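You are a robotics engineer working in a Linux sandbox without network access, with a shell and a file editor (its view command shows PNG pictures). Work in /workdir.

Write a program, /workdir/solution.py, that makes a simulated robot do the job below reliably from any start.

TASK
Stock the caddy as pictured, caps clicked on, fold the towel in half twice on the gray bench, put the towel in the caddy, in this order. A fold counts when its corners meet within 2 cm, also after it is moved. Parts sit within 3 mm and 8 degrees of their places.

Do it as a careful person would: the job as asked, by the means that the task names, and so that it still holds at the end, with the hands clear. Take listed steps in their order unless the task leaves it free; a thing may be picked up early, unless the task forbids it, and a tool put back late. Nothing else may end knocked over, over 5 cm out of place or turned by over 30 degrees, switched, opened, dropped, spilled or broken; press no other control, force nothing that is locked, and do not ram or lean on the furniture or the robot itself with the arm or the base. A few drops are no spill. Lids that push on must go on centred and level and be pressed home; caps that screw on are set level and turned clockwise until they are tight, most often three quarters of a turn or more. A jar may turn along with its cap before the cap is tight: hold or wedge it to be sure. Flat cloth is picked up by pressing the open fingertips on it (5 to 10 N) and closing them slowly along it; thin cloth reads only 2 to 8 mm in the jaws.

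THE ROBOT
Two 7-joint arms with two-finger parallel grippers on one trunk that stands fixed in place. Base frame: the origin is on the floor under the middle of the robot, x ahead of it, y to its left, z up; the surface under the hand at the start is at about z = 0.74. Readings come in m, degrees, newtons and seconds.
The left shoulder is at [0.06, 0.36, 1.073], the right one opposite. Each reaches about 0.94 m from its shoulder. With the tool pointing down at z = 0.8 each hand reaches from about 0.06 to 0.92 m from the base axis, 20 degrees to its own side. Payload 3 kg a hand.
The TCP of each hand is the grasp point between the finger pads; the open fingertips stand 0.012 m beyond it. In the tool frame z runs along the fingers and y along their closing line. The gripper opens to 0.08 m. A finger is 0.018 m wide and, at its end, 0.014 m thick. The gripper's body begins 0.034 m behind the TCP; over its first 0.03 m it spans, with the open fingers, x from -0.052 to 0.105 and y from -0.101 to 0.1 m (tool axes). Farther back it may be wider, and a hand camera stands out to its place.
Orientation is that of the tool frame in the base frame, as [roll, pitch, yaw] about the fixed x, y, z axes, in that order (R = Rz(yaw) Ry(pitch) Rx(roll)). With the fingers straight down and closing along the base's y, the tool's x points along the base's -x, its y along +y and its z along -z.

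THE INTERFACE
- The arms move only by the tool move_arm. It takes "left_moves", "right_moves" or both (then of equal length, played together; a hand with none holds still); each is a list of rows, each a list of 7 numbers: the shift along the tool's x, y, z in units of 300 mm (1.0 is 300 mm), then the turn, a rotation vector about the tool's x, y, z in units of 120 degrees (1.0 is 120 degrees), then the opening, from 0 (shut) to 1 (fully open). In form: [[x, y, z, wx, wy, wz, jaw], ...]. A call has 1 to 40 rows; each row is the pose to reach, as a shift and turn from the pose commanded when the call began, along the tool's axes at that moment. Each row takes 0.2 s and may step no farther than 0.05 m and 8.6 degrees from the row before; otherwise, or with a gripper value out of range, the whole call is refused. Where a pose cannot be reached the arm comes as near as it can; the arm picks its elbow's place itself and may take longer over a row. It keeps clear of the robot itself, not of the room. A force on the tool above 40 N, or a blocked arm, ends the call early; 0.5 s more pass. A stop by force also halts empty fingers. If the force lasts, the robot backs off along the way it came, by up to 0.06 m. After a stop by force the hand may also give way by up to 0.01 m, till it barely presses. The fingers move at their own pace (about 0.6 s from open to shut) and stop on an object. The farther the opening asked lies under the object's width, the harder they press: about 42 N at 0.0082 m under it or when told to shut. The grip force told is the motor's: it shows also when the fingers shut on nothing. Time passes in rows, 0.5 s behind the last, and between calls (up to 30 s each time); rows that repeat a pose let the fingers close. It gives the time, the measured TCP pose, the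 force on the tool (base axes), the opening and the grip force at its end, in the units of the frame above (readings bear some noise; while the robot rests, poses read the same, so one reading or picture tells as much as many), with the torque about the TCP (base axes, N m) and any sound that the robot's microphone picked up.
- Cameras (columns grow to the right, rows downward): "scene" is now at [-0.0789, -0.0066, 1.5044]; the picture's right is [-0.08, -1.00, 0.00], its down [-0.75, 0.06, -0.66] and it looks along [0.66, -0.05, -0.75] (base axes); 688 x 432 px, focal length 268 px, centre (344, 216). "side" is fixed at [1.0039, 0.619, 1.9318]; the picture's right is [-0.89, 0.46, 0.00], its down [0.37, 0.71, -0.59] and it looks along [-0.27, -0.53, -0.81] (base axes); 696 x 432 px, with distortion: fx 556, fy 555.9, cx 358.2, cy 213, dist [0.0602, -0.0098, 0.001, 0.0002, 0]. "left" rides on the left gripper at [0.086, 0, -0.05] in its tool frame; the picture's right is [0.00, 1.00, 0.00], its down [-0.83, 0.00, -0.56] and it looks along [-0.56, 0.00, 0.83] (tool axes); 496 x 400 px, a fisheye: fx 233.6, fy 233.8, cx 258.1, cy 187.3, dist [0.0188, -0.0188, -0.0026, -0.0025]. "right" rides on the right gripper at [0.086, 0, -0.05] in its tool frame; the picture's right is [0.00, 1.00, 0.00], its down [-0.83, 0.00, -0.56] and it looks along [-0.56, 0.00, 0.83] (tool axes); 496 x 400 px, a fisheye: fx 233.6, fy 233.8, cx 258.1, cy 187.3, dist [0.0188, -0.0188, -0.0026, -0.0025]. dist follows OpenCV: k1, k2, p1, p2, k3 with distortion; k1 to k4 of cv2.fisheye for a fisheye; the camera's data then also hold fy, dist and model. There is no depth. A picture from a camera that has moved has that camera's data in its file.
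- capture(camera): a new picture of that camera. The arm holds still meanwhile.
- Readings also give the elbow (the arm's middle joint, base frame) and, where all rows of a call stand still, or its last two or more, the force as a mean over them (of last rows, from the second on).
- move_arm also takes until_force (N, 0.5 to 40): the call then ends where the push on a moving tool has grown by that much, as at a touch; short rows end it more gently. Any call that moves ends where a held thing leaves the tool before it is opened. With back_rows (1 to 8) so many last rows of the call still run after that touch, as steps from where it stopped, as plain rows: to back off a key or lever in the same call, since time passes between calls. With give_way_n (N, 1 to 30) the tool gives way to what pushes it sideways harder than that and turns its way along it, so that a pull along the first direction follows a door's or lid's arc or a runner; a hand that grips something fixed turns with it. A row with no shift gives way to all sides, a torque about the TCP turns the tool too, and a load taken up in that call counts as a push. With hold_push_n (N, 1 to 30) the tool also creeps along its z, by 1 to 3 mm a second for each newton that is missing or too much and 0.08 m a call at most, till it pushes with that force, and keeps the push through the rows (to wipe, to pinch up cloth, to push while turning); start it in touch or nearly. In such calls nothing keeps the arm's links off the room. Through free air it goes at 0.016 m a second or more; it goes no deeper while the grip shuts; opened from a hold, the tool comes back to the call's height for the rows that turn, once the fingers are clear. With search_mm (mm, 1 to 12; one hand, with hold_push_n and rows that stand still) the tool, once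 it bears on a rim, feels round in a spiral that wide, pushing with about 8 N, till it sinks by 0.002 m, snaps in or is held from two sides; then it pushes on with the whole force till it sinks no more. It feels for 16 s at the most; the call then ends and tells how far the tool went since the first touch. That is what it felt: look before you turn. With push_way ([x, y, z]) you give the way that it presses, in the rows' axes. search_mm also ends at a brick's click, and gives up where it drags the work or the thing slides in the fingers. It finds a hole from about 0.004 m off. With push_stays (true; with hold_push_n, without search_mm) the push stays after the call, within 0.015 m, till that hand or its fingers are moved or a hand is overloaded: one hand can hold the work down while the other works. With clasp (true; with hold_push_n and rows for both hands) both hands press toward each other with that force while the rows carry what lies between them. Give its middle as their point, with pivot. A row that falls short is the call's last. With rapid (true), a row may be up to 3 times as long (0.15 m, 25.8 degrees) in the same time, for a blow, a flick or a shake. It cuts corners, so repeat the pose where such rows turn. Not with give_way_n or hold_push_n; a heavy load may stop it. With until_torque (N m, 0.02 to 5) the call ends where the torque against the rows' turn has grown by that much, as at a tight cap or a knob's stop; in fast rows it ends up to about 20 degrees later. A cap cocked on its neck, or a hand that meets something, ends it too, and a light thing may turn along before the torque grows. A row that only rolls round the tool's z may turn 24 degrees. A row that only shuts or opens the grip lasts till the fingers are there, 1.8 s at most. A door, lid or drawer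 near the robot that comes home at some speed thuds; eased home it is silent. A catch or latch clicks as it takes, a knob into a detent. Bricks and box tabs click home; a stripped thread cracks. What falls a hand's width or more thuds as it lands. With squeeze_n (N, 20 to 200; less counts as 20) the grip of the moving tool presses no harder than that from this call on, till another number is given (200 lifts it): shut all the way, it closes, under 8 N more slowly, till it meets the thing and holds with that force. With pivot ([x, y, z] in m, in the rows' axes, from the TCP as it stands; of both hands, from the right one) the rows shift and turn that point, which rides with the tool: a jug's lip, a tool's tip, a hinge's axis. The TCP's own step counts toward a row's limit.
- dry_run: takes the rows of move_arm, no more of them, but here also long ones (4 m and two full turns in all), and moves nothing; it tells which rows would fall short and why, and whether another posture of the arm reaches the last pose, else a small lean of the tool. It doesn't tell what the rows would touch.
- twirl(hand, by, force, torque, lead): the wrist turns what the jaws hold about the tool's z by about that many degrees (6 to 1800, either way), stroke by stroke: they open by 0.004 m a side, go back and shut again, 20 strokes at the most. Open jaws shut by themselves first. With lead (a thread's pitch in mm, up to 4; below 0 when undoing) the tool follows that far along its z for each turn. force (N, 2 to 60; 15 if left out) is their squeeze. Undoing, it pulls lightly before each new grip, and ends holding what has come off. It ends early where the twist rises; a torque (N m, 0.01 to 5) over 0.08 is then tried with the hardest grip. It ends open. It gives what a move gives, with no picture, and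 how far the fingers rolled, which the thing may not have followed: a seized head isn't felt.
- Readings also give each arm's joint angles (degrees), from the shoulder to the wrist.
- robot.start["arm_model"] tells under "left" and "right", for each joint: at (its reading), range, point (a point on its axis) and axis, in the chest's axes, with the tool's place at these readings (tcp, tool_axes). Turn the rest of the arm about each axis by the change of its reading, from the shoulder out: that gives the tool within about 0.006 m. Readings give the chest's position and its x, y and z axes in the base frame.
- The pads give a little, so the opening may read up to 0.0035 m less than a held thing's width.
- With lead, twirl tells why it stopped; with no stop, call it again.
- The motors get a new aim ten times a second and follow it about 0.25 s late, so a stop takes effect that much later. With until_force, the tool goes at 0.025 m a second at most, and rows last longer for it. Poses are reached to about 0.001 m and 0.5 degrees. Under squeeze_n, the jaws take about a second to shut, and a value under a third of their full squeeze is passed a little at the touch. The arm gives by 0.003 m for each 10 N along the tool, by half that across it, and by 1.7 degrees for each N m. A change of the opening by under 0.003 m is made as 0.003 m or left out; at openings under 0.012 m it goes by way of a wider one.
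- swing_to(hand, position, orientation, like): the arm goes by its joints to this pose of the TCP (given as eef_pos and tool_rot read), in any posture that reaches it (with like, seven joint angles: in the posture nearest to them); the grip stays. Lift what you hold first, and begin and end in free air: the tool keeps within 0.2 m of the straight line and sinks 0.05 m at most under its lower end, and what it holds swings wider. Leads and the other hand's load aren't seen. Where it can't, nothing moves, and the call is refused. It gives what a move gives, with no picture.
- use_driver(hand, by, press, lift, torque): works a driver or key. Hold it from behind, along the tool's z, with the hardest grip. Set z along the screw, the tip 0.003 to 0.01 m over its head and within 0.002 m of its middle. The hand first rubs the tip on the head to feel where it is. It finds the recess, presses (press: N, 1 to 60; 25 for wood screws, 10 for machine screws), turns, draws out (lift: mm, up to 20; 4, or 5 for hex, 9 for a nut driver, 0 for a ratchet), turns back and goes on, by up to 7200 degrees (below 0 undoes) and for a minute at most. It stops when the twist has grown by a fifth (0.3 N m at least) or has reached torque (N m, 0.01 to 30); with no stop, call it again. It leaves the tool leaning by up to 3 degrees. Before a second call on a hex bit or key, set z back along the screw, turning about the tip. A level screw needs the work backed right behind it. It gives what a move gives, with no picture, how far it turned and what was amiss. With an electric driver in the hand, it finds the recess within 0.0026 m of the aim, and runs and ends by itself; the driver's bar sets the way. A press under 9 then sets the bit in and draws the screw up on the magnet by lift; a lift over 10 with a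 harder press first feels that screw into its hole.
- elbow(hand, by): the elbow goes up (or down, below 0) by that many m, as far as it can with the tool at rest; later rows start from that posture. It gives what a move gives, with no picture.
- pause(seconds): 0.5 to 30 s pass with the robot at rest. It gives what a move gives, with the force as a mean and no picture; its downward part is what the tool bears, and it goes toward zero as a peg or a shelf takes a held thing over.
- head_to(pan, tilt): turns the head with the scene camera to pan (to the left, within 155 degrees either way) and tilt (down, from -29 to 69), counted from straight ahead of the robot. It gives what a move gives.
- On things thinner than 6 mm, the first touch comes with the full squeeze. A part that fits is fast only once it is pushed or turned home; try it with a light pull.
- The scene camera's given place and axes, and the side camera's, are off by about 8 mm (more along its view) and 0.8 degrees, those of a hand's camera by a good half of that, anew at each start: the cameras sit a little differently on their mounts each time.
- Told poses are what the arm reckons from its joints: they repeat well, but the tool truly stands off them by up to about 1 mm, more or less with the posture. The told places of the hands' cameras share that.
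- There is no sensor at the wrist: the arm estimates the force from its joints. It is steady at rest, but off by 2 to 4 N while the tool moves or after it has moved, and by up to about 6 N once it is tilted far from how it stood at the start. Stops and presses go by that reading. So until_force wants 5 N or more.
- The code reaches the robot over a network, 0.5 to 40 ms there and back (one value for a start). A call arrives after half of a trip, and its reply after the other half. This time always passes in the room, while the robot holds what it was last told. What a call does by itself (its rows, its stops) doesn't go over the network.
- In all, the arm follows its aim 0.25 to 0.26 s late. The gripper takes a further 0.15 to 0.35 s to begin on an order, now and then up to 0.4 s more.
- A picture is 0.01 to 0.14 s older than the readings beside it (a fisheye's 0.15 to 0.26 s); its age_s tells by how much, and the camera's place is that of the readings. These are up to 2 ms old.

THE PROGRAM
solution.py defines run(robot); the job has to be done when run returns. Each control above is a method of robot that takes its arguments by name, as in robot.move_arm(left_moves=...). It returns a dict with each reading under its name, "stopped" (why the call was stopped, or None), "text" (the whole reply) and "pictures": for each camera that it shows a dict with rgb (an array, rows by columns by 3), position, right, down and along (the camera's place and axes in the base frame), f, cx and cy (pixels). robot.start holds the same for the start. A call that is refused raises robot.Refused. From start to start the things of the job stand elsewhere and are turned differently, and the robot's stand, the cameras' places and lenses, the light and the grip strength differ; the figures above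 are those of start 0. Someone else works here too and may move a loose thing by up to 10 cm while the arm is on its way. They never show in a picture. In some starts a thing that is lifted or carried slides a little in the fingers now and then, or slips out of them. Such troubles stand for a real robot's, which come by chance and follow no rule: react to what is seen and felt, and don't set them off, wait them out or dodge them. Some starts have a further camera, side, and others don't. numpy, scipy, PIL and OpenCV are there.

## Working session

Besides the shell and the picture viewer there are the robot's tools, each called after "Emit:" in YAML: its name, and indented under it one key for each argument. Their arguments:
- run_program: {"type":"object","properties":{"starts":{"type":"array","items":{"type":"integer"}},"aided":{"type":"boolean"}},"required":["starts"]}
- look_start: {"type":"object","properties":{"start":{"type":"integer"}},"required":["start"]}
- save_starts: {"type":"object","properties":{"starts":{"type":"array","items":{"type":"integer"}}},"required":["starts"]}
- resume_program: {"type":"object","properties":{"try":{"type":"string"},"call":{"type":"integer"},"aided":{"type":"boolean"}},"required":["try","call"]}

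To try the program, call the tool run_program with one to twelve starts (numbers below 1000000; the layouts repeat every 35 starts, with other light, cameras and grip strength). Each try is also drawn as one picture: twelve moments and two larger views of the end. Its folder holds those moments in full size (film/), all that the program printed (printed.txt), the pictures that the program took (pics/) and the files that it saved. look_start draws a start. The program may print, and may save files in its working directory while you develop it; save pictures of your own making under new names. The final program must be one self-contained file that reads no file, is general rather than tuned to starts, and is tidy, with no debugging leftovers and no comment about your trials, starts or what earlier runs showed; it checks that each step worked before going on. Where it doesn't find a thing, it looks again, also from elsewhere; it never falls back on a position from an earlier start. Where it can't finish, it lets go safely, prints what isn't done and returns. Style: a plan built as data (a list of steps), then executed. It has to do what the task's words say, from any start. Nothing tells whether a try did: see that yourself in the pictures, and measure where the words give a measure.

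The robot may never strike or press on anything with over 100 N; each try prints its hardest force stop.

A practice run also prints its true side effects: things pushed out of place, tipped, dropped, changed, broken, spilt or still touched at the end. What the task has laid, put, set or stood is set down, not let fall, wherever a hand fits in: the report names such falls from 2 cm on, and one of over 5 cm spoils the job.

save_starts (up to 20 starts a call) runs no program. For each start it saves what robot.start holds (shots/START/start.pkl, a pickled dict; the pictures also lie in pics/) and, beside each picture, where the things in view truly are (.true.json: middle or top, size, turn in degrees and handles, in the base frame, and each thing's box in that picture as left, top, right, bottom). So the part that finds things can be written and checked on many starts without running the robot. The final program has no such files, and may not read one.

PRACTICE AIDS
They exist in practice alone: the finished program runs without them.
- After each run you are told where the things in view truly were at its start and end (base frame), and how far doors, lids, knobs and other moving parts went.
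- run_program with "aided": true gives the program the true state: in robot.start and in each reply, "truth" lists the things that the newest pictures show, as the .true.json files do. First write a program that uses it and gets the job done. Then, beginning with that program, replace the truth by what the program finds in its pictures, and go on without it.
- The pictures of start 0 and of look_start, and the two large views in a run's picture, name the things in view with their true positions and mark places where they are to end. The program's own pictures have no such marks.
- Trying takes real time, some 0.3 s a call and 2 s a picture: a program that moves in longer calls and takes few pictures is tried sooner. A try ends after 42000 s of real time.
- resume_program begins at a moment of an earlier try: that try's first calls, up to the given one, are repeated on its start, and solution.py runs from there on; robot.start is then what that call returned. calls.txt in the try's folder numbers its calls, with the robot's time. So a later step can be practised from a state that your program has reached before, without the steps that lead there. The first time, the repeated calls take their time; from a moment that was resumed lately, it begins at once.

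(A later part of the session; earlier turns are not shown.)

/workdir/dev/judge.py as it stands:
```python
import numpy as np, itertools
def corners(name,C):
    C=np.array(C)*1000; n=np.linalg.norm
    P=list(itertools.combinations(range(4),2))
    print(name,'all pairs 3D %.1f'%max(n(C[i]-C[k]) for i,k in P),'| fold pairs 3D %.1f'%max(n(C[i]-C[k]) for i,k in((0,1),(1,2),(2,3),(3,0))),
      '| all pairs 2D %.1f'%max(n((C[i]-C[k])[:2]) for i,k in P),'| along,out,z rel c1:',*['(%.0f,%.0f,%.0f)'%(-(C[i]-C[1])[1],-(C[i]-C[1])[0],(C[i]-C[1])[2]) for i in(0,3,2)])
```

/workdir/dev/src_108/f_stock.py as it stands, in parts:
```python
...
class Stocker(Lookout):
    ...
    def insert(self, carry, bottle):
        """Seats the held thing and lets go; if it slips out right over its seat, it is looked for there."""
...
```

Emit:
run_program:
  starts: [1293,1294,1295,1296,1297,1298,1299,1300,1303,1317,1320]

```text
start 1293: the program ran to its end; ended at 792 s after 409 calls; force stops 0; side effects: none; picture: runs/110_start1293/film.png
truly, at the start (base frame, m): polish bottle middle [0.624, 0.256, 0.758], turned -86.0 degrees; cleaner bottle middle [0.551, 0.19, 0.795], turned -6.0 degrees; red buffing block middle [0.392, 0.281, 0.782], turned 66.0 degrees; blue buffing block middle [0.459, 0.187, 0.782], turned 35.0 degrees; black bottle cap middle [0.323, 0.325, 0.76], turned -134.0 degrees; black bottle cap middle [0.503, 0.253, 0.76], turned 178.0 degrees; towel middle [0.467, -0.07, 0.741], its own corners [[0.293, 0.109, 0.741], [0.292, -0.233, 0.741], [0.633, -0.243, 0.741], [0.634, 0.101, 0.741]], 100% lying open; gray bench top [0.647, -0.07, 0.74], turned 90.0 degrees; caddy top [0.481, -0.4, 0.746], turned -90.0 degrees; care goods board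 middle [0.429, 0.254, 0.746], turned -87.0 degrees; towel tub middle [0.56, 0.431, 0.77], turned -92.0 degrees; care kit leaflet middle [0.79, -0.052, 0.873], turned -79.0 degrees; caddy middle [0.452, -0.4, 0.752], turned -90.0 degrees
truly, at the end (base frame, m): polish bottle middle [0.329, -0.312, 0.789], turned -90.0 degrees; cleaner bottle middle [0.33, -0.369, 0.789], turned -90.0 degrees; red buffing block middle [0.33, -0.431, 0.776], turned 90.0 degrees; blue buffing block middle [0.33, -0.489, 0.776], turned -90.0 degrees; black bottle cap middle [0.33, -0.369, 0.83], turned 129.0 degrees; black bottle cap middle [0.329, -0.312, 0.83], turned -171.0 degrees; towel middle [0.48, -0.402, 0.751], its own corners [[0.399, -0.324, 0.756], [0.403, -0.32, 0.747], [0.404, -0.316, 0.748], [0.404, -0.32, 0.752]], 26% lying open; gray bench top [0.647, -0.07, 0.74], turned 90.0 degrees; caddy top [0.481, -0.4, 0.746], turned -90.0 degrees; caddy middle [0.452, -0.4, 0.752], turned -90.0 degrees; towel tub middle [0.56, 0.431, 0.77], turned -92.0 degrees; care goods board middle [0.429, 0.254, 0.746], turned -87.0 degrees
Done.

start 1294: the program ran to its end; ended at 778 s after 430 calls; force stops 0; side effects: none; picture: runs/110_start1294/film.png
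truly, at the start (base frame, m): polish bottle middle [0.711, 0.197, 0.795], turned 30.0 degrees; cleaner bottle middle [0.682, 0.001, 0.759], turned -9.0 degrees; red buffing block middle [0.618, 0.129, 0.782], turned 85.0 degrees; blue buffing block middle [0.612, 0.011, 0.754], turned -177.0 degrees; black bottle cap middle [0.693, 0.133, 0.76], turned 55.0 degrees; black bottle cap middle [0.521, 0.273, 0.748], turned -79.0 degrees; towel middle [0.667, -0.17, 0.741], its own corners [[0.494, 0.01, 0.741], [0.492, -0.333, 0.741], [0.833, -0.343, 0.741], [0.834, 0.001, 0.741]], 100% lying open; gray bench top [0.847, -0.17, 0.74], turned 90.0 degrees; caddy top [0.681, -0.5, 0.746], turned -90.0 degrees; care goods board middle [0.613, 0.151, 0.746], turned -88.0 degrees; caddy middle [0.652, -0.5, 0.752], turned -90.0 degrees
truly, at the end (base frame, m): polish bottle middle [0.53, -0.412, 0.789], turned -90.0 degrees; cleaner bottle middle [0.529, -0.47, 0.789], turned -91.0 degrees; red buffing block middle [0.529, -0.53, 0.776], turned 90.0 degrees; blue buffing block middle [0.529, -0.587, 0.776], turned -90.0 degrees; black bottle cap middle [0.53, -0.412, 0.83], turned -79.0 degrees; black bottle cap middle [0.529, -0.47, 0.83], turned -48.0 degrees; towel middle [0.681, -0.504, 0.751], its own corners [[0.602, -0.429, 0.756], [0.601, -0.426, 0.747], [0.603, -0.418, 0.748], [0.602, -0.418, 0.751]], 28% lying open; gray bench top [0.847, -0.17, 0.74], turned 90.0 degrees; caddy top [0.681, -0.5, 0.746], turned -90.0 degrees; caddy middle [0.652, -0.5, 0.752], turned -90.0 degrees
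Done.

start 1295: the program ran to its end; ended at 743 s after 402 calls; force stops 0; side effects: none; picture: runs/110_start1295/film.png
truly, at the start (base frame, m): polish bottle middle [0.801, 0.242, 0.758], turned -72.0 degrees; cleaner bottle middle [0.61, 0.131, 0.795], turned 74.0 degrees; red buffing block middle [0.546, 0.137, 0.782], turned -149.0 degrees; blue buffing block middle [0.618, 0.181, 0.782], turned 1.0 degrees; black bottle cap middle [0.671, 0.319, 0.748], turned -152.0 degrees; black bottle cap middle [0.509, 0.285, 0.76], turned 79.0 degrees; towel middle [0.667, -0.121, 0.741], its own corners [[0.493, 0.059, 0.741], [0.492, -0.283, 0.741], [0.833, -0.293, 0.741], [0.834, 0.05, 0.741]], 100% lying open; gray bench top [0.847, -0.12, 0.74], turned 90.0 degrees; caddy top [0.681, -0.45, 0.746], turned -90.0 degrees; care goods board middle [0.602, 0.206, 0.746], turned -98.0 degrees; caddy middle [0.652, -0.45, 0.752], turned -90.0 degrees; towel tub middle [0.761, 0.4, 0.77], turned -94.0 degrees
truly, at the end (base frame, m): polish bottle middle [0.529, -0.362, 0.789], turned -91.0 degrees; cleaner bottle middle [0.53, -0.419, 0.789], turned -89.0 degrees; red buffing block middle [0.529, -0.481, 0.776], turned -90.0 degrees; blue buffing block middle [0.529, -0.538, 0.776], turned 90.0 degrees; black bottle cap middle [0.53, -0.419, 0.83], turned 7.0 degrees; black bottle cap middle [0.529, -0.362, 0.83], turned 17.0 degrees; towel middle [0.677, -0.455, 0.751], its own corners [[0.593, -0.383, 0.758], [0.597, -0.378, 0.747], [0.599, -0.37, 0.748], [0.599, -0.37, 0.751]], 28% lying open; gray bench top [0.847, -0.12, 0.74], turned 90.0 degrees; caddy top [0.681, -0.45, 0.746], turned -90.0 degrees; caddy middle [0.652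, -0.45, 0.752], turned -90.0 degrees; care kit leaflet middle [1.014, -0.225, 0.873], turned -90.0 degrees
Done.

start 1296: the program ran to its end; ended at 768 s after 422 calls; force stops 0; side effects: none; picture: runs/110_start1296/film.png
truly, at the start (base frame, m): polish bottle middle [0.592, 0.138, 0.795], turned 46.0 degrees; cleaner bottle middle [0.669, 0.043, 0.758], turned 89.0 degrees; red buffing block middle [0.495, -0.033, 0.753], turned -175.0 degrees; blue buffing block middle [0.418, -0.041, 0.754], turned -171.0 degrees; black bottle cap middle [0.343, 0.1, 0.748], turned 22.0 degrees; black bottle cap middle [0.503, 0.06, 0.76], turned 71.0 degrees; towel middle [0.517, -0.221, 0.741], its own corners [[0.344, -0.043, 0.741], [0.342, -0.383, 0.741], [0.683, -0.393, 0.741], [0.684, -0.049, 0.741]], 100% lying open; gray bench top [0.697, -0.22, 0.74], turned 90.0 degrees; caddy top [0.531, -0.55, 0.746], turned -90.0 degrees; care goods board middle [0.477, 0.1, 0.746], turned -90.0 degrees; caddy middle [0.502, -0.55, 0.752], turned -90.0 degrees; towel tub middle [0.65, 0.283, 0.77], turned -81.0 degrees
truly, at the end (base frame, m): polish bottle middle [0.38, -0.461, 0.789], turned -90.0 degrees; cleaner bottle middle [0.379, -0.519, 0.789], turned -90.0 degrees; red buffing block middle [0.379, -0.58, 0.776], turned 90.0 degrees; blue buffing block middle [0.38, -0.637, 0.776], turned -90.0 degrees; black bottle cap middle [0.379, -0.519, 0.83], turned -152.0 degrees; black bottle cap middle [0.38, -0.461, 0.83], turned -20.0 degrees; towel middle [0.531, -0.557, 0.751], its own corners [[0.446, -0.487, 0.756], [0.454, -0.478, 0.747], [0.455, -0.469, 0.748], [0.451, -0.471, 0.75]], 28% lying open; gray bench top [0.697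, -0.22, 0.74], turned 90.0 degrees; caddy top [0.531, -0.55, 0.746], turned -90.0 degrees; caddy middle [0.502, -0.55, 0.752], turned -90.0 degrees; care kit leaflet middle [0.886, -0.354, 0.873], turned -69.0 degrees
Done.

start 1297: the program ran to its end; ended at 665 s after 379 calls; force stops 0; side effects: none; picture: runs/110_start1297/film.png
truly, at the start (base frame, m): polish bottle middle [0.542, 0.203, 0.795], turned 128.0 degrees; cleaner bottle middle [0.465, 0.093, 0.795], turned -19.0 degrees; red buffing block middle [0.437, 0.203, 0.782], turned 6.0 degrees; blue buffing block middle [0.639, 0.206, 0.782], turned -40.0 degrees; black bottle cap middle [0.411, 0.057, 0.748], turned -31.0 degrees; black bottle cap middle [0.638, 0.056, 0.748], turned -152.0 degrees; towel middle [0.567, -0.17, 0.741], its own corners [[0.393, 0.009, 0.741], [0.392, -0.333, 0.741], [0.733, -0.343, 0.741], [0.734, 0.001, 0.741]], 100% lying open; gray bench top [0.747, -0.17, 0.74], turned 90.0 degrees; caddy top [0.581, -0.5, 0.746], turned -90.0 degrees; care goods board middle [0.527, 0.15, 0.746], turned -90.0 degrees; caddy middle [0.552, -0.5, 0.752], turned -90.0 degrees; care kit leaflet middle [0.895, -0.254, 0.873], turned -83.0 degrees
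truly, at the end (base frame, m): polish bottle middle [0.429, -0.413, 0.789], turned -89.0 degrees; cleaner bottle middle [0.429, -0.47, 0.789], turned -90.0 degrees; red buffing block middle [0.429, -0.531, 0.776], turned -90.0 degrees; blue buffing block middle [0.429, -0.589, 0.776], turned -90.0 degrees; black bottle cap middle [0.429, -0.47, 0.83], turned -82.0 degrees; black bottle cap middle [0.429, -0.413, 0.83], turned 160.0 degrees; towel middle [0.581, -0.506, 0.751], its own corners [[0.499, -0.425, 0.757], [0.505, -0.431, 0.747], [0.506, -0.424, 0.749], [0.5, -0.418, 0.751]], 28% lying open; gray bench top [0.747, -0.17, 0.74], turned 90.0 degrees; caddy top [0.581, -0.5, 0.746], turned -90.0 degrees; caddy middle [0.552, -0.5, 0.752], turned -90.0 degrees; care kit leaflet middle [0.895, -0.254, 0.873], turned -83.0 degrees
Done.

start 1298: the program ran to its end; ended at 799 s after 441 calls; force stops 0; side effects: none; picture: runs/110_start1298/film.png
truly, at the start (base frame, m): polish bottle middle [0.682, 0.291, 0.758], turned -155.0 degrees; cleaner bottle middle [0.809, 0.161, 0.758], turned -90.0 degrees; red buffing block middle [0.664, 0.16, 0.782], turned -169.0 degrees; blue buffing block middle [0.645, 0.097, 0.782], turned 153.0 degrees; black bottle cap middle [0.7, 0.056, 0.748], turned -60.0 degrees; black bottle cap middle [0.568, 0.202, 0.76], turned 64.0 degrees; towel middle [0.667, -0.17, 0.741], its own corners [[0.493, 0.009, 0.741], [0.492, -0.333, 0.741], [0.833, -0.343, 0.741], [0.834, 0.001, 0.741]], 100% lying open; gray bench top [0.847, -0.17, 0.74], turned 90.0 degrees; caddy top [0.681, -0.5, 0.746], turned -90.0 degrees; care goods board middle [0.627, 0.15, 0.746], turned -90.0 degrees; caddy middle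 [0.652, -0.5, 0.752], turned -90.0 degrees; towel tub middle [0.82, 0.362, 0.77], turned -89.0 degrees
truly, at the end (base frame, m): polish bottle middle [0.529, -0.412, 0.789], turned -90.0 degrees; cleaner bottle middle [0.53, -0.47, 0.789], turned -91.0 degrees; red buffing block middle [0.529, -0.53, 0.776], turned -90.0 degrees; blue buffing block middle [0.529, -0.589, 0.776], turned 90.0 degrees; black bottle cap middle [0.53, -0.47, 0.83], turned -103.0 degrees; black bottle cap middle [0.529, -0.412, 0.83], turned 2.0 degrees; towel middle [0.679, -0.505, 0.751], its own corners [[0.599, -0.426, 0.757], [0.597, -0.427, 0.747], [0.599, -0.42, 0.748], [0.6, -0.425, 0.751]], 27% lying open; gray bench top [0.847, -0.17, 0.74], turned 90.0 degrees; caddy top [0.681, -0.5, 0.746], turned -90.0 degrees; caddy middle [0.652, -0.5, 0.752], turned -90.0 degrees
Done.

start 1299: the program ran to its end; ended at 619 s after 335 calls; force stops 0; side effects: none; picture: runs/110_start1299/film.png
truly, at the start (base frame, m): polish bottle middle [0.477, 0.108, 0.795], turned -7.0 degrees; cleaner bottle middle [0.641, 0.073, 0.795], turned -121.0 degrees; red buffing block middle [0.501, 0.03, 0.782], turned 31.0 degrees; blue buffing block middle [0.66, 0.195, 0.77], turned -91.0 degrees; black bottle cap middle [0.448, 0.194, 0.748], turned -67.0 degrees; black bottle cap middle [0.394, 0.192, 0.748], turned -125.0 degrees; towel middle [0.567, -0.22, 0.741], its own corners [[0.393, -0.041, 0.741], [0.392, -0.383, 0.741], [0.733, -0.393, 0.741], [0.734, -0.049, 0.741]], 100% lying open; gray bench top [0.747, -0.22, 0.74], turned 90.0 degrees; caddy top [0.581, -0.55, 0.746], turned -90.0 degrees; caddy middle [0.552, -0.55, 0.752], turned -90.0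 degrees; care goods board middle [0.527, 0.1, 0.746], turned -90.0 degrees
truly, at the end (base frame, m): polish bottle middle [0.429, -0.462, 0.789], turned -89.0 degrees; cleaner bottle middle [0.43, -0.52, 0.789], turned -88.0 degrees; red buffing block middle [0.429, -0.581, 0.776], turned 90.0 degrees; blue buffing block middle [0.43, -0.639, 0.776], turned -90.0 degrees; black bottle cap middle [0.43, -0.52, 0.83], turned -148.0 degrees; black bottle cap middle [0.429, -0.462, 0.83], turned 102.0 degrees; towel middle [0.581, -0.555, 0.751], its own corners [[0.505, -0.476, 0.759], [0.499, -0.482, 0.747], [0.5, -0.473, 0.748], [0.504, -0.465, 0.75]], 28% lying open; gray bench top [0.747, -0.22, 0.74], turned 90.0 degrees; caddy top [0.581, -0.55, 0.746], turned -90.0 degrees; caddy middle [0.552, -0.55, 0.752], turned -90.0 degrees
Done.

start 1300: the program ran to its end; ended at 922 s after 506 calls; force stops 0; side effects: none; picture: runs/110_start1300/film.png
truly, at the start (base frame, m): polish bottle middle [0.563, 0.303, 0.758], turned 2.0 degrees; cleaner bottle middle [0.701, 0.112, 0.758], turned -89.0 degrees; red buffing block middle [0.475, 0.017, 0.753], turned 2.0 degrees; blue buffing block middle [0.668, 0.22, 0.752], turned 91.0 degrees; black bottle cap middle [0.412, 0.159, 0.76], turned 133.0 degrees; black bottle cap middle [0.541, 0.106, 0.76], turned 161.0 degrees; towel middle [0.567, -0.17, 0.741], its own corners [[0.393, 0.009, 0.741], [0.392, -0.333, 0.741], [0.733, -0.343, 0.741], [0.734, 0.001, 0.741]], 100% lying open; gray bench top [0.747, -0.17, 0.74], turned 90.0 degrees; caddy top [0.581, -0.5, 0.746], turned -90.0 degrees; care goods board middle [0.515, 0.148, 0.746], turned -88.0 degrees; caddy middle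 [0.552, -0.5, 0.752], turned -90.0 degrees; towel tub middle [0.839, 0.292, 0.77], turned -114.0 degrees
truly, at the end (base frame, m): polish bottle middle [0.429, -0.412, 0.789], turned -90.0 degrees; cleaner bottle middle [0.429, -0.469, 0.789], turned -89.0 degrees; red buffing block middle [0.429, -0.53, 0.776], turned 91.0 degrees; blue buffing block middle [0.43, -0.587, 0.776], turned -90.0 degrees; black bottle cap middle [0.429, -0.469, 0.83], turned -9.0 degrees; black bottle cap middle [0.429, -0.412, 0.83], turned 110.0 degrees; towel middle [0.581, -0.502, 0.751], its own corners [[0.493, -0.429, 0.757], [0.505, -0.425, 0.747], [0.506, -0.416, 0.749], [0.498, -0.419, 0.751]], 27% lying open; gray bench top [0.747, -0.17, 0.74], turned 90.0 degrees; caddy top [0.581, -0.5, 0.746], turned -90.0 degrees; caddy middle [0.552, -0.5, 0.752], turned -90.0 degrees
stock the polish bottle: the polish bottle is not in the grip
stock the polish bottle: the polish bottle is not in the grip
Done.

start 1303: the program ran to its end; ended at 1044 s after 580 calls; force stops 0; side effects: none; picture: runs/110_start1303/film.png
truly, at the start (base frame, m): polish bottle middle [0.58, 0.21, 0.758], turned 78.0 degrees; cleaner bottle middle [0.448, 0.199, 0.795], turned 134.0 degrees; red buffing block middle [0.399, 0.144, 0.782], turned -96.0 degrees; blue buffing block middle [0.599, 0.135, 0.76], turned 23.0 degrees; black bottle cap middle [0.308, 0.129, 0.76], turned 24.0 degrees; black bottle cap middle [0.353, 0.243, 0.748], turned -16.0 degrees; towel middle [0.467, -0.17, 0.741], its own corners [[0.293, 0.009, 0.741], [0.292, -0.333, 0.741], [0.633, -0.343, 0.741], [0.634, 0.001, 0.741]], 100% lying open; gray bench top [0.647, -0.17,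 0.74], turned 90.0 degrees; caddy top [0.481, -0.5, 0.746], turned -90.0 degrees; care goods board middle [0.418, 0.155, 0.746], turned -82.0 degrees; caddy middle [0.452, -0.5, 0.752], turned -90.0 degrees; care kit leaflet middle [0.81, -0.101, 0.873], turned -72.0 degrees; towel tub middle [0.723, 0.293, 0.77], turned -99.0 degrees
truly, at the end (base frame, m): polish bottle middle [0.33, -0.411, 0.789], turned -90.0 degrees; cleaner bottle middle [0.33, -0.469, 0.789], turned -89.0 degrees; red buffing block middle [0.329, -0.529, 0.776], turned -90.0 degrees; blue buffing block middle [0.329, -0.587, 0.776], turned 90.0 degrees; black bottle cap middle [0.33, -0.411, 0.83], turned -123.0 degrees; black bottle cap middle [0.33, -0.469, 0.83], turned -115.0 degrees; towel middle [0.482, -0.504, 0.75], its own corners [[0.4, -0.429, 0.758], [0.403, -0.429, 0.747], [0.403, -0.421, 0.749], [0.401, -0.418, 0.75]], 28% lying open; gray bench top [0.647, -0.17, 0.74], turned 90.0 degrees; caddy top [0.481, -0.5, 0.746], turned -90.0 degrees; caddy middle [0.452, -0.499, 0.752], turned -90.0 degrees
stock the polish bottle: the polish bottle is not in the grip
cap the cleaner bottle: the second cap is not in sight
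fold it in half again: the hands fall short
Done.

start 1317: the program ran to its end; ended at 1088 s after 626 calls; force stops 0; side effects: none; picture: runs/110_start1317/film.png
truly, at the start (base frame, m): polish bottle middle [0.315, 0.101, 0.795], turned 27.0 degrees; cleaner bottle middle [0.509, 0.025, 0.795], turned -60.0 degrees; red buffing block middle [0.319, -0.018, 0.782], turned -61.0 degrees; blue buffing block middle [0.407, -0.075, 0.753], turned 34.0 degrees; black bottle cap middle [0.431, -0.032, 0.748], turned -163.0 degrees; black bottle cap middle [0.453, 0.016, 0.76], turned -100.0 degrees; towel middle [0.467, -0.27, 0.741], its own corners [[0.295, -0.09, 0.741], [0.292, -0.433, 0.741], [0.633, -0.443, 0.741], [0.634, -0.099, 0.741]], 100% lying open; gray bench top [0.647, -0.27, 0.74], turned 90.0 degrees; caddy top [0.481, -0.6, 0.746], turned -90.0 degrees; caddy middle [0.452, -0.6, 0.752], turned -90.0 degrees; towel tub middle [0.669, 0.213, 0.77], turned -99.0 degrees; care goods board middle [0.393, 0.058, 0.746], turned -84.0 degrees; care kit leaflet middle [0.841, -0.276, 0.873], turned -82.0 degrees
truly, at the end (base frame, m): polish bottle middle [0.329, -0.512, 0.789], turned -92.0 degrees; cleaner bottle middle [0.33, -0.571, 0.789], turned -89.0 degrees; red buffing block middle [0.33, -0.631, 0.776], turned -90.0 degrees; blue buffing block middle [0.329, -0.689, 0.776], turned -90.0 degrees; black bottle cap middle [0.33, -0.571, 0.83], turned 33.0 degrees; black bottle cap middle [0.329, -0.512, 0.83], turned 174.0 degrees; towel middle [0.479, -0.603, 0.751], its own corners [[0.4, -0.522, 0.755], [0.398, -0.518, 0.747], [0.4, -0.516, 0.748], [0.413, -0.519, 0.751]], 27% lying open; gray bench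 top [0.647, -0.27, 0.74], turned 90.0 degrees; caddy top [0.481, -0.6, 0.746], turned -90.0 degrees; caddy middle [0.452, -0.6, 0.752], turned -90.0 degrees
stock the cleaner bottle: the cleaner bottle is not in the grip
stock the cleaner bottle: the cleaner bottle is not in the grip
stock the cleaner bottle: the right hand cannot get there: it found no way there; nothing moved
fold it in half again: the hands fall short
Done.

start 1320: the program ran to its end; ended at 775 s after 437 calls; force stops 0; side effects: none; picture: runs/110_start1320/film.png
truly, at the start (base frame, m): polish bottle middle [0.607, 0.09, 0.795], turned -90.0 degrees; cleaner bottle middle [0.565, 0.026, 0.795], turned -80.0 degrees; red buffing block middle [0.487, 0.123, 0.782], turned -176.0 degrees; blue buffing block middle [0.45, 0.03, 0.782], turned 157.0 degrees; black bottle cap middle [0.395, 0.028, 0.754], turned 76.0 degrees; black bottle cap middle [0.599, 0.17, 0.748], turned 3.0 degrees; towel middle [0.567, -0.27, 0.741], its own corners [[0.393, -0.091, 0.741], [0.392, -0.433, 0.741], [0.733, -0.443, 0.741], [0.734, -0.099, 0.741]], 100% lying open; gray bench top [0.747, -0.27, 0.74], turned 90.0 degrees; caddy top [0.581, -0.6, 0.746], turned -90.0 degrees; care goods board middle [0.527, 0.05, 0.746], turned -90.0 degrees; caddy middle [0.552, -0.6, 0.752], turned -90.0 degrees; towel tub middle [0.799, 0.186, 0.77], turned -102.0 degrees; care kit leaflet middle [0.894, -0.272, 0.873], turned -106.0 degrees
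truly, at the end (base frame, m): polish bottle middle [0.43, -0.512, 0.789], turned -90.0 degrees; cleaner bottle middle [0.429, -0.57, 0.789], turned -90.0 degrees; red buffing block middle [0.429, -0.63, 0.776], turned 90.0 degrees; blue buffing block middle [0.429, -0.688, 0.776], turned 90.0 degrees; black bottle cap middle [0.429, -0.57, 0.83], turned 127.0 degrees; black bottle cap middle [0.43, -0.512, 0.83], turned -99.0 degrees; towel middle [0.58, -0.604, 0.751], its own corners [[0.499, -0.531, 0.758], [0.501, -0.526, 0.747], [0.503, -0.517, 0.748], [0.503, -0.516, 0.75]], 28% lying open; gray bench top [0.747, -0.27, 0.74], turned 90.0 degrees; caddy top [0.581, -0.6, 0.746], turned -90.0 degrees; caddy middle [0.552, -0.6, 0.752], turned -90.0 degrees
cap the polish bottle: the first cap is not in the grip
Done.
```

```bash
cd /workdir && cat > /tmp/j109.py <<'E'
import sys; sys.path.insert(0,'dev')
from judge import corners
D={1279:[[0.498, -0.48, 0.757], [0.5, -0.478, 0.747], [0.503, -0.47, 0.748], [0.5, -0.465, 0.751]],
1280:[[0.492, -0.332, 0.755], [0.499, -0.333, 0.747], [0.5, -0.322, 0.748], [0.5, -0.324, 0.751]],
1281:[[0.458, -0.324, 0.756], [0.45, -0.317, 0.747], [0.454, -0.313, 0.748], [0.463, -0.319, 0.751]],
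1283:[[0.498, -0.523, 0.757], [0.5, -0.523, 0.747], [0.503, -0.517, 0.748], [0.504, -0.515, 0.75]],
1284:[[0.451, -0.519, 0.755], [0.448, -0.517, 0.747], [0.45, -0.513, 0.748], [0.461, -0.515, 0.75]],
1286:[[0.503, -0.475, 0.756], [0.503, -0.473, 0.747], [0.504, -0.466, 0.749], [0.511, -0.472, 0.751]],
1287:[[0.5, -0.478, 0.757], [0.498, -0.481, 0.747], [0.501, -0.472, 0.748], [0.503, -0.465, 0.75]],
1288:[[0.405, -0.424, 0.757], [0.403, -0.422, 0.747], [0.404, -0.415, 0.748], [0.408, -0.418, 0.751]],
1289:[[0.609, -0.323, 0.756], [0.602, -0.319, 0.747], [0.605, -0.313, 0.748], [0.617, -0.32, 0.751]],
1290:[[0.453, -0.322, 0.757], [0.452, -0.323, 0.747], [0.453, -0.318, 0.748], [0.46, -0.318, 0.752]],
1291:[[0.449, -0.472, 0.756], [0.445, -0.471, 0.748], [0.45, -0.468, 0.748], [0.458, -0.468, 0.751]],
1292:[[0.399, -0.479, 0.756], [0.41, -0.478, 0.747], [0.41, -0.47, 0.749], [0.403, -0.469, 0.75]],
1293:[[0.399, -0.324, 0.756], [0.403, -0.32, 0.747], [0.404, -0.316, 0.748], [0.404, -0.32, 0.752]],
1294:[[0.602, -0.429, 0.756], [0.601, -0.426, 0.747], [0.603, -0.418, 0.748], [0.602, -0.418, 0.751]],
1295:[[0.593, -0.383, 0.758], [0.597, -0.378, 0.747], [0.599, -0.37, 0.748], [0.599, -0.37, 0.751]],
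1296:[[0.446, -0.487, 0.756], [0.454, -0.478, 0.747], [0.455, -0.469, 0.748], [0.451, -0.471, 0.75]],
1297:[[0.499, -0.425, 0.757], [0.505, -0.431, 0.747], [0.506, -0.424, 0.749], [0.5, -0.418, 0.751]],
1298:[[0.599, -0.426, 0.757], [0.597, -0.427, 0.747], [0.599, -0.42, 0.748], [0.6, -0.425, 0.751]],
1299:[[0.505, -0.476, 0.759], [0.499, -0.482, 0.747], [0.5, -0.473, 0.748], [0.504, -0.465, 0.75]],
1300:[[0.493, -0.429, 0.757], [0.505, -0.425, 0.747], [0.506, -0.416, 0.749], [0.498, -0.419, 0.751]],
1303:[[0.4, -0.429, 0.758], [0.403, -0.429, 0.747], [0.403, -0.421, 0.749], [0.401, -0.418, 0.75]],
1317:[[0.4, -0.522, 0.755], [0.398, -0.518, 0.747], [0.4, -0.516, 0.748], [0.413, -0.519, 0.751]],
1320:[[0.499, -0.531, 0.758], [0.501, -0.526, 0.747], [0.503, -0.517, 0.748], [0.503, -0.516, 0.75]]}
for k,v in D.items(): corners(k,v)
E
python /tmp/j109.py
```

```text
1279 all pairs 3D 16.3 | fold pairs 3D 16.3 | all pairs 2D 15.1 | along,out,z rel c1: (2,2,10) (-13,-0,4) (-8,-3,1)
1280 all pairs 3D 14.6 | fold pairs 3D 12.0 | all pairs 2D 12.8 | along,out,z rel c1: (-1,7,8) (-9,-1,4) (-11,-1,1)
1281 all pairs 3D 14.2 | fold pairs 3D 13.9 | all pairs 2D 13.2 | along,out,z rel c1: (7,-8,9) (2,-13,4) (-4,-4,1)
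1283 all pairs 3D 12.2 | fold pairs 3D 12.2 | all pairs 2D 10.0 | along,out,z rel c1: (-0,2,10) (-8,-4,3) (-6,-3,1)
1284 all pairs 3D 13.5 | fold pairs 3D 11.9 | all pairs 2D 13.2 | along,out,z rel c1: (2,-3,8) (-2,-13,3) (-4,-2,1)
1286 all pairs 3D 11.4 | fold pairs 3D 9.9 | all pairs 2D 9.2 | along,out,z rel c1: (2,-0,9) (-1,-8,4) (-7,-1,2)
1287 all pairs 3D 17.0 | fold pairs 3D 15.1 | all pairs 2D 16.8 | along,out,z rel c1: (-3,-2,10) (-16,-5,3) (-9,-3,1)
1288 all pairs 3D 12.8 | fold pairs 3D 10.4 | all pairs 2D 9.1 | along,out,z rel c1: (2,-2,10) (-4,-5,4) (-7,-1,1)
1289 all pairs 3D 15.6 | fold pairs 3D 14.2 | all pairs 2D 15.0 | along,out,z rel c1: (4,-7,9) (1,-15,4) (-6,-3,1)
1290 all pairs 3D 10.7 | fold pairs 3D 10.1 | all pairs 2D 9.4 | along,out,z rel c1: (-1,-1,10) (-5,-8,5) (-5,-1,1)
1291 all pairs 3D 13.7 | fold pairs 3D 11.0 | all pairs 2D 13.3 | along,out,z rel c1: (1,-4,8) (-3,-13,3) (-3,-5,0)
1292 all pairs 3D 15.8 | fold pairs 3D 14.2 | all pairs 2D 14.2 | along,out,z rel c1: (1,11,9) (-9,7,3) (-8,-0,2)
1293 all pairs 3D 12.4 | fold pairs 3D 10.6 | all pairs 2D 9.4 | along,out,z rel c1: (4,4,9) (-0,-1,5) (-4,-1,1)
1294 all pairs 3D 13.6 | fold pairs 3D 12.1 | all pairs 2D 11.0 | along,out,z rel c1: (3,-1,9) (-8,-1,4) (-8,-2,1)
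1295 all pairs 3D 17.5 | fold pairs 3D 15.9 | all pairs 2D 14.3 | along,out,z rel c1: (5,4,11) (-8,-2,4) (-8,-2,1)
1296 all pairs 3D 21.7 | fold pairs 3D 17.8 | all pairs 2D 20.1 | along,out,z rel c1: (9,8,9) (-7,3,3) (-9,-1,1)
1297 all pairs 3D 14.5 | fold pairs 3D 13.1 | all pairs 2D 13.9 | along,out,z rel c1: (-6,6,10) (-13,5,4) (-7,-1,2)
1298 all pairs 3D 10.8 | fold pairs 3D 10.2 | all pairs 2D 7.3 | along,out,z rel c1: (-1,-2,10) (-2,-3,4) (-7,-2,1)
1299 all pairs 3D 18.0 | fold pairs 3D 14.7 | all pairs 2D 17.7 | along,out,z rel c1: (-6,-6,12) (-17,-5,3) (-9,-1,1)
1300 all pairs 3D 20.0 | fold pairs 3D 16.1 | all pairs 2D 18.4 | along,out,z rel c1: (4,12,10) (-6,7,4) (-9,-1,2)
1303 all pairs 3D 13.6 | fold pairs 3D 13.6 | all pairs 2D 11.2 | along,out,z rel c1: (-0,3,11) (-11,2,3) (-8,-0,2)
1317 all pairs 3D 15.6 | fold pairs 3D 13.9 | all pairs 2D 15.0 | along,out,z rel c1: (4,-2,8) (1,-15,4) (-2,-2,1)
1320 all pairs 3D 17.7 | fold pairs 3D 17.5 | all pairs 2D 15.5 | along,out,z rel c1: (5,2,11) (-10,-2,3) (-9,-2,1)
```

View /workdir/runs/110_start1296/film.png

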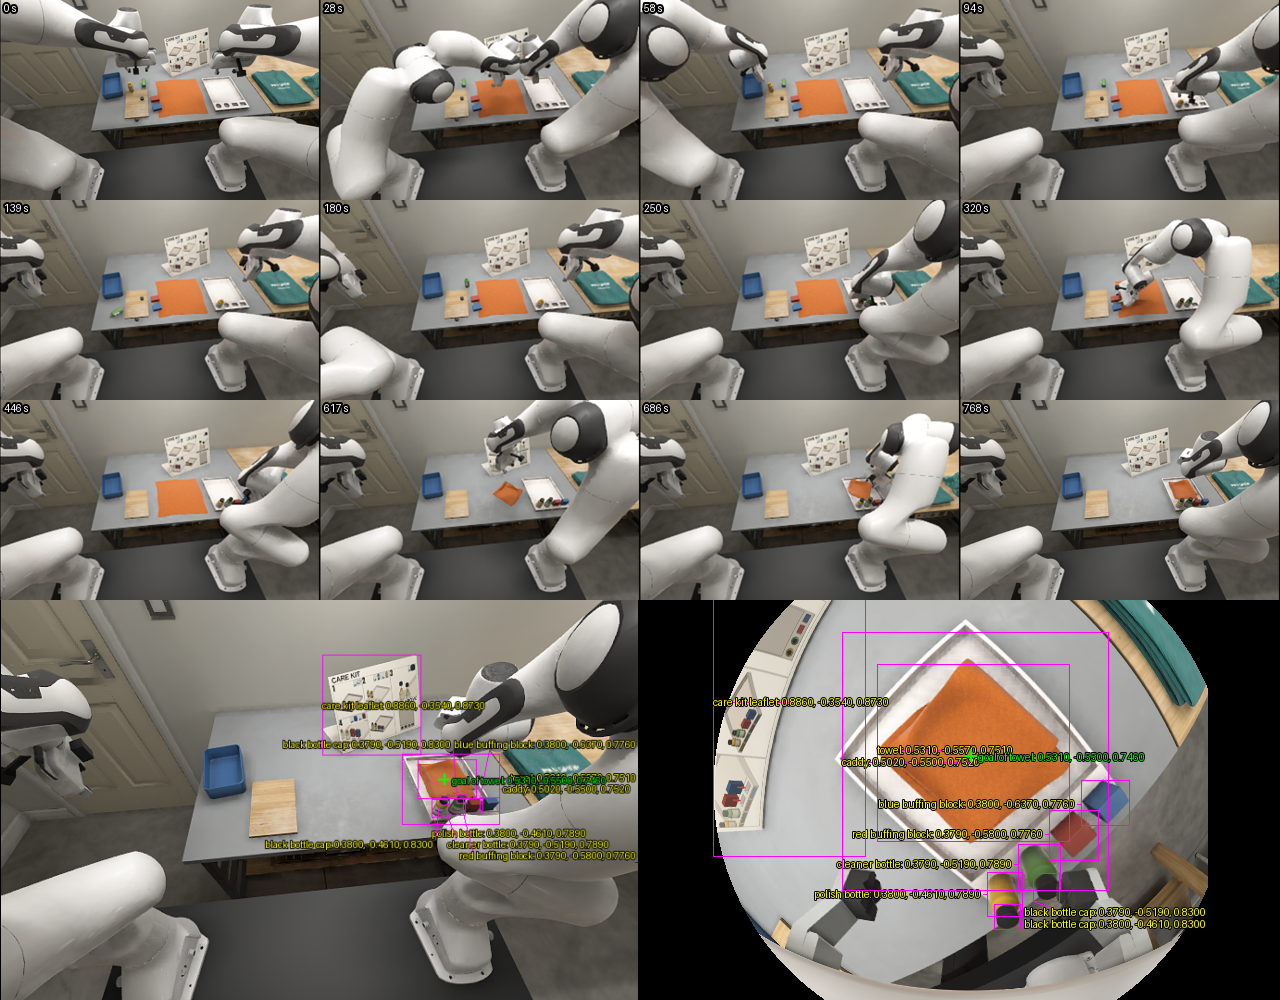

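```bash
cd /workdir && cat dev/cloth.sh; ls dev | tr '\n' ' '; ls -d runs/10[0-5]_* | awk -F_ '{print $1}' | uniq -c; d=$(ls -d runs/104_* | head -1); ls $d; head -c 2500 $d/log.txt
```

```text
#!/bin/bash
for d in $(ls -d /workdir/runs/$1* | sort -t t -k3 -n); do grep -h "TROUBLE\|Error\|limit at" $d/log.txt | cut -c1-140; grep -h "^R " $d/log.txt | sed 's/\.0//g; s/, /,/g'; done
a.png again.sh all.py b.png bay.sh brief.sh cache.py chain.py cl.sh cloth.sh cs.py drop.sh ed.py explore_base.py final.sh final_075.py final_086.py final_088.py final_097.py final_108.py flap.pkl full.sh jj.py jt.py judge.py lab2.pkl lablib.py last_cloth_experiment.py lastruns.sh leaf.json lf.py lib.py listing.py listing2.py lit.py litall.py logs.sh mk.sh mk2.sh mk_caddy.py mk_held.py mk_lab.py mkcaps.py mkcaps2.py mounts.pkl mounts2.pkl pics.py replay.py s1233.pkl sc.py scenes.pkl sheet.py sp.py sp2.py spy.py src_051 src_054 src_059 src_062 src_067 src_074 src_075 src_085 src_086 src_088 src_097 src_104 src_108 state.py stock.sh sum.sh t.py t_a.py t_aim.py t_b.py t_bay.py t_bot.py t_bot2.py t_caddy.py t_cal.py t_cal2.py t_cal3.py t_cal4.py t_cap.py t_capz.py t_fit.py t_flap.py t_hand.py t_held.pkl t_held.py t_held2.py t_ho.py t_ho2.py t_kin.py t_lab.py t_lab2.py t_lab3.py t_label.py t_lay.py t_leaf.py t_map.py t_meet.py t_meet2.py t_meet3.py t_plan.py t_plan2.py t_scan.py t_side.py t_strip.py t_survey.py t_tight.py tidy1.py tr.py tw.py xbase.py xcloth.py xcore.py xres.py xshow.py xtop.py xzoom.py       1 runs/100
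      1 runs/101
      1 runs/102
      1 runs/103
     12 runs/104
      6 runs/105
calls.pkl
calls.txt
film
film.png
log.txt
pics
printed.txt
solution.py
#31 t33 SURVEY polish bottle e[-1.2,0.5,0.0] t90/90±0 | cleaner bottle e[-0.8,0.9,0.0] t0/0 y1±180 | first cap e[-1.5,0.3,-0.5] t0/0 | second cap e[-1.7,0.9,-0.5] t0/0 | red block e[-0.5,1.7,0.3] t90/90 | blue block e[-0.8,0.4,0.3] t90/90 | caddy e[0.1,0.8,0.6] t0/0 | tub (no truth)
#31 t33 PLAN polish bottle right set_down lean 15>15 goal tilt 90 open 12 at [-9.2, 0.0, -32.5]
    #37 pick q0.86 d[0.4,0.2,0.2] 0.3° polish bottle e[-0.9,0.7,0.2] t90/90
  #42 t76 move_arm heard: thud | stopped in row 22 (right hand): the held thing left the tool
#44 t77 TROUBLE stock the polish bottle: the polish bottle is not in the grip
#75 t114 SURVEY polish bottle e[-1.3,2.0,0.0] t90/90±0 | cleaner bottle e[-0.8,0.7,-0.3] t0/0 y1±180 | first cap e[-1.8,0.7,-0.8] t0/0 | second cap e[-1.3,0.1,-0.8] t0/0 | red block e[-0.5,1.6,0.3] t90/90 | blue block e[-0.8,0.5,0.3] t90/90 | caddy e[-0.0,0.8,0.9] t0/0 | tub (no truth)
#75 t114 PLAN polish bottle right set_down lean 15>75 goal tilt 0 open 17 at [0.0, 0.0, 4.0]
    #81 pick q0.82 d[1.8,-0.7,0.0] 0.1° polish bottle e[0.4,1.3,0.0] t90/90
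    #88 grip g-0.01 d[-5.4,-0.0,1.8] 2.5° guess e[-0.2,-0.1,-0.9] t0/0 y-65 w 0.0339
#92 t162   let go
#101 t180   around polish bottle e[-0.3,1.2,-0.5] t0/0 y0 ±0
#101 t180 PLAN polish bottle right LAST lean 0>0 goal tilt 0 open 22 at [0.0, 0.0, 12.5]
    #104 pick q0.61 d[0.1,-0.6,-0.0] 0.0° polish bottle e[-0.2,0.6,-0.5] t0/0 y0
  #109 t197 move_arm heard: thud | stopped in row 17 (right hand): the held thing left the tool
#111 t198 TROUBLE stock the polish bottle: the polish bottle is not in the grip
#142 t233 SURVEY polish bottle e[-1.6,0.6,-1.0] t90/89±0 | cleaner bottle e[-0.9,0.5,-0.3] t0/0 y1±180 | first cap e[-1.3,0.1,-0.8] t0/0 | second cap e[-1.8,0.6,-0.8] t0/0 | red block e[-0.4,1.4,0.3] t90/90 | blue block e[-0.8,0.5,0.3] t90/90 | caddy e[-0.1,0.7,1.0] t0/0 | tub (no truth)
#142 t233 PLAN polish bottle left set_down lean 25>65 goal tilt 0 open 12 at [0.0, 0.0, 4.0]
    #148 pick q0.86 d[-1.2,2.0,0.2] 0.1° polish bottle e[-2.8,2.6,-0.8] t90/89
    #156 grip g0.01 d[0.9,0.1,-2.2] 1.8° guess e[-0.9,-0.6,-3.2] t0/1 y19 w 0.0345
#160 t279   let go
#166 t289   around polish bottle e[-1.5,0.2,-0.5] t0/0 y-0 ±0
#166 t289 PLAN polish bottle right LAST lean 0>0 goal tilt 0 open 22 at [0.0, 0.0, 12.5]
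    #172 pick q0.62 d[1.5,0.7,0.0] 0.1° polish bottle e[-0.0,0.9,-0.5] t0/0 y-0
    #179 grip g0.00 d[-1.4,0.1,-0.8] 1.4° guess e[0.5,1.2,0.0] t0/0 y0 w 0.0348
    #182 grip g-
```

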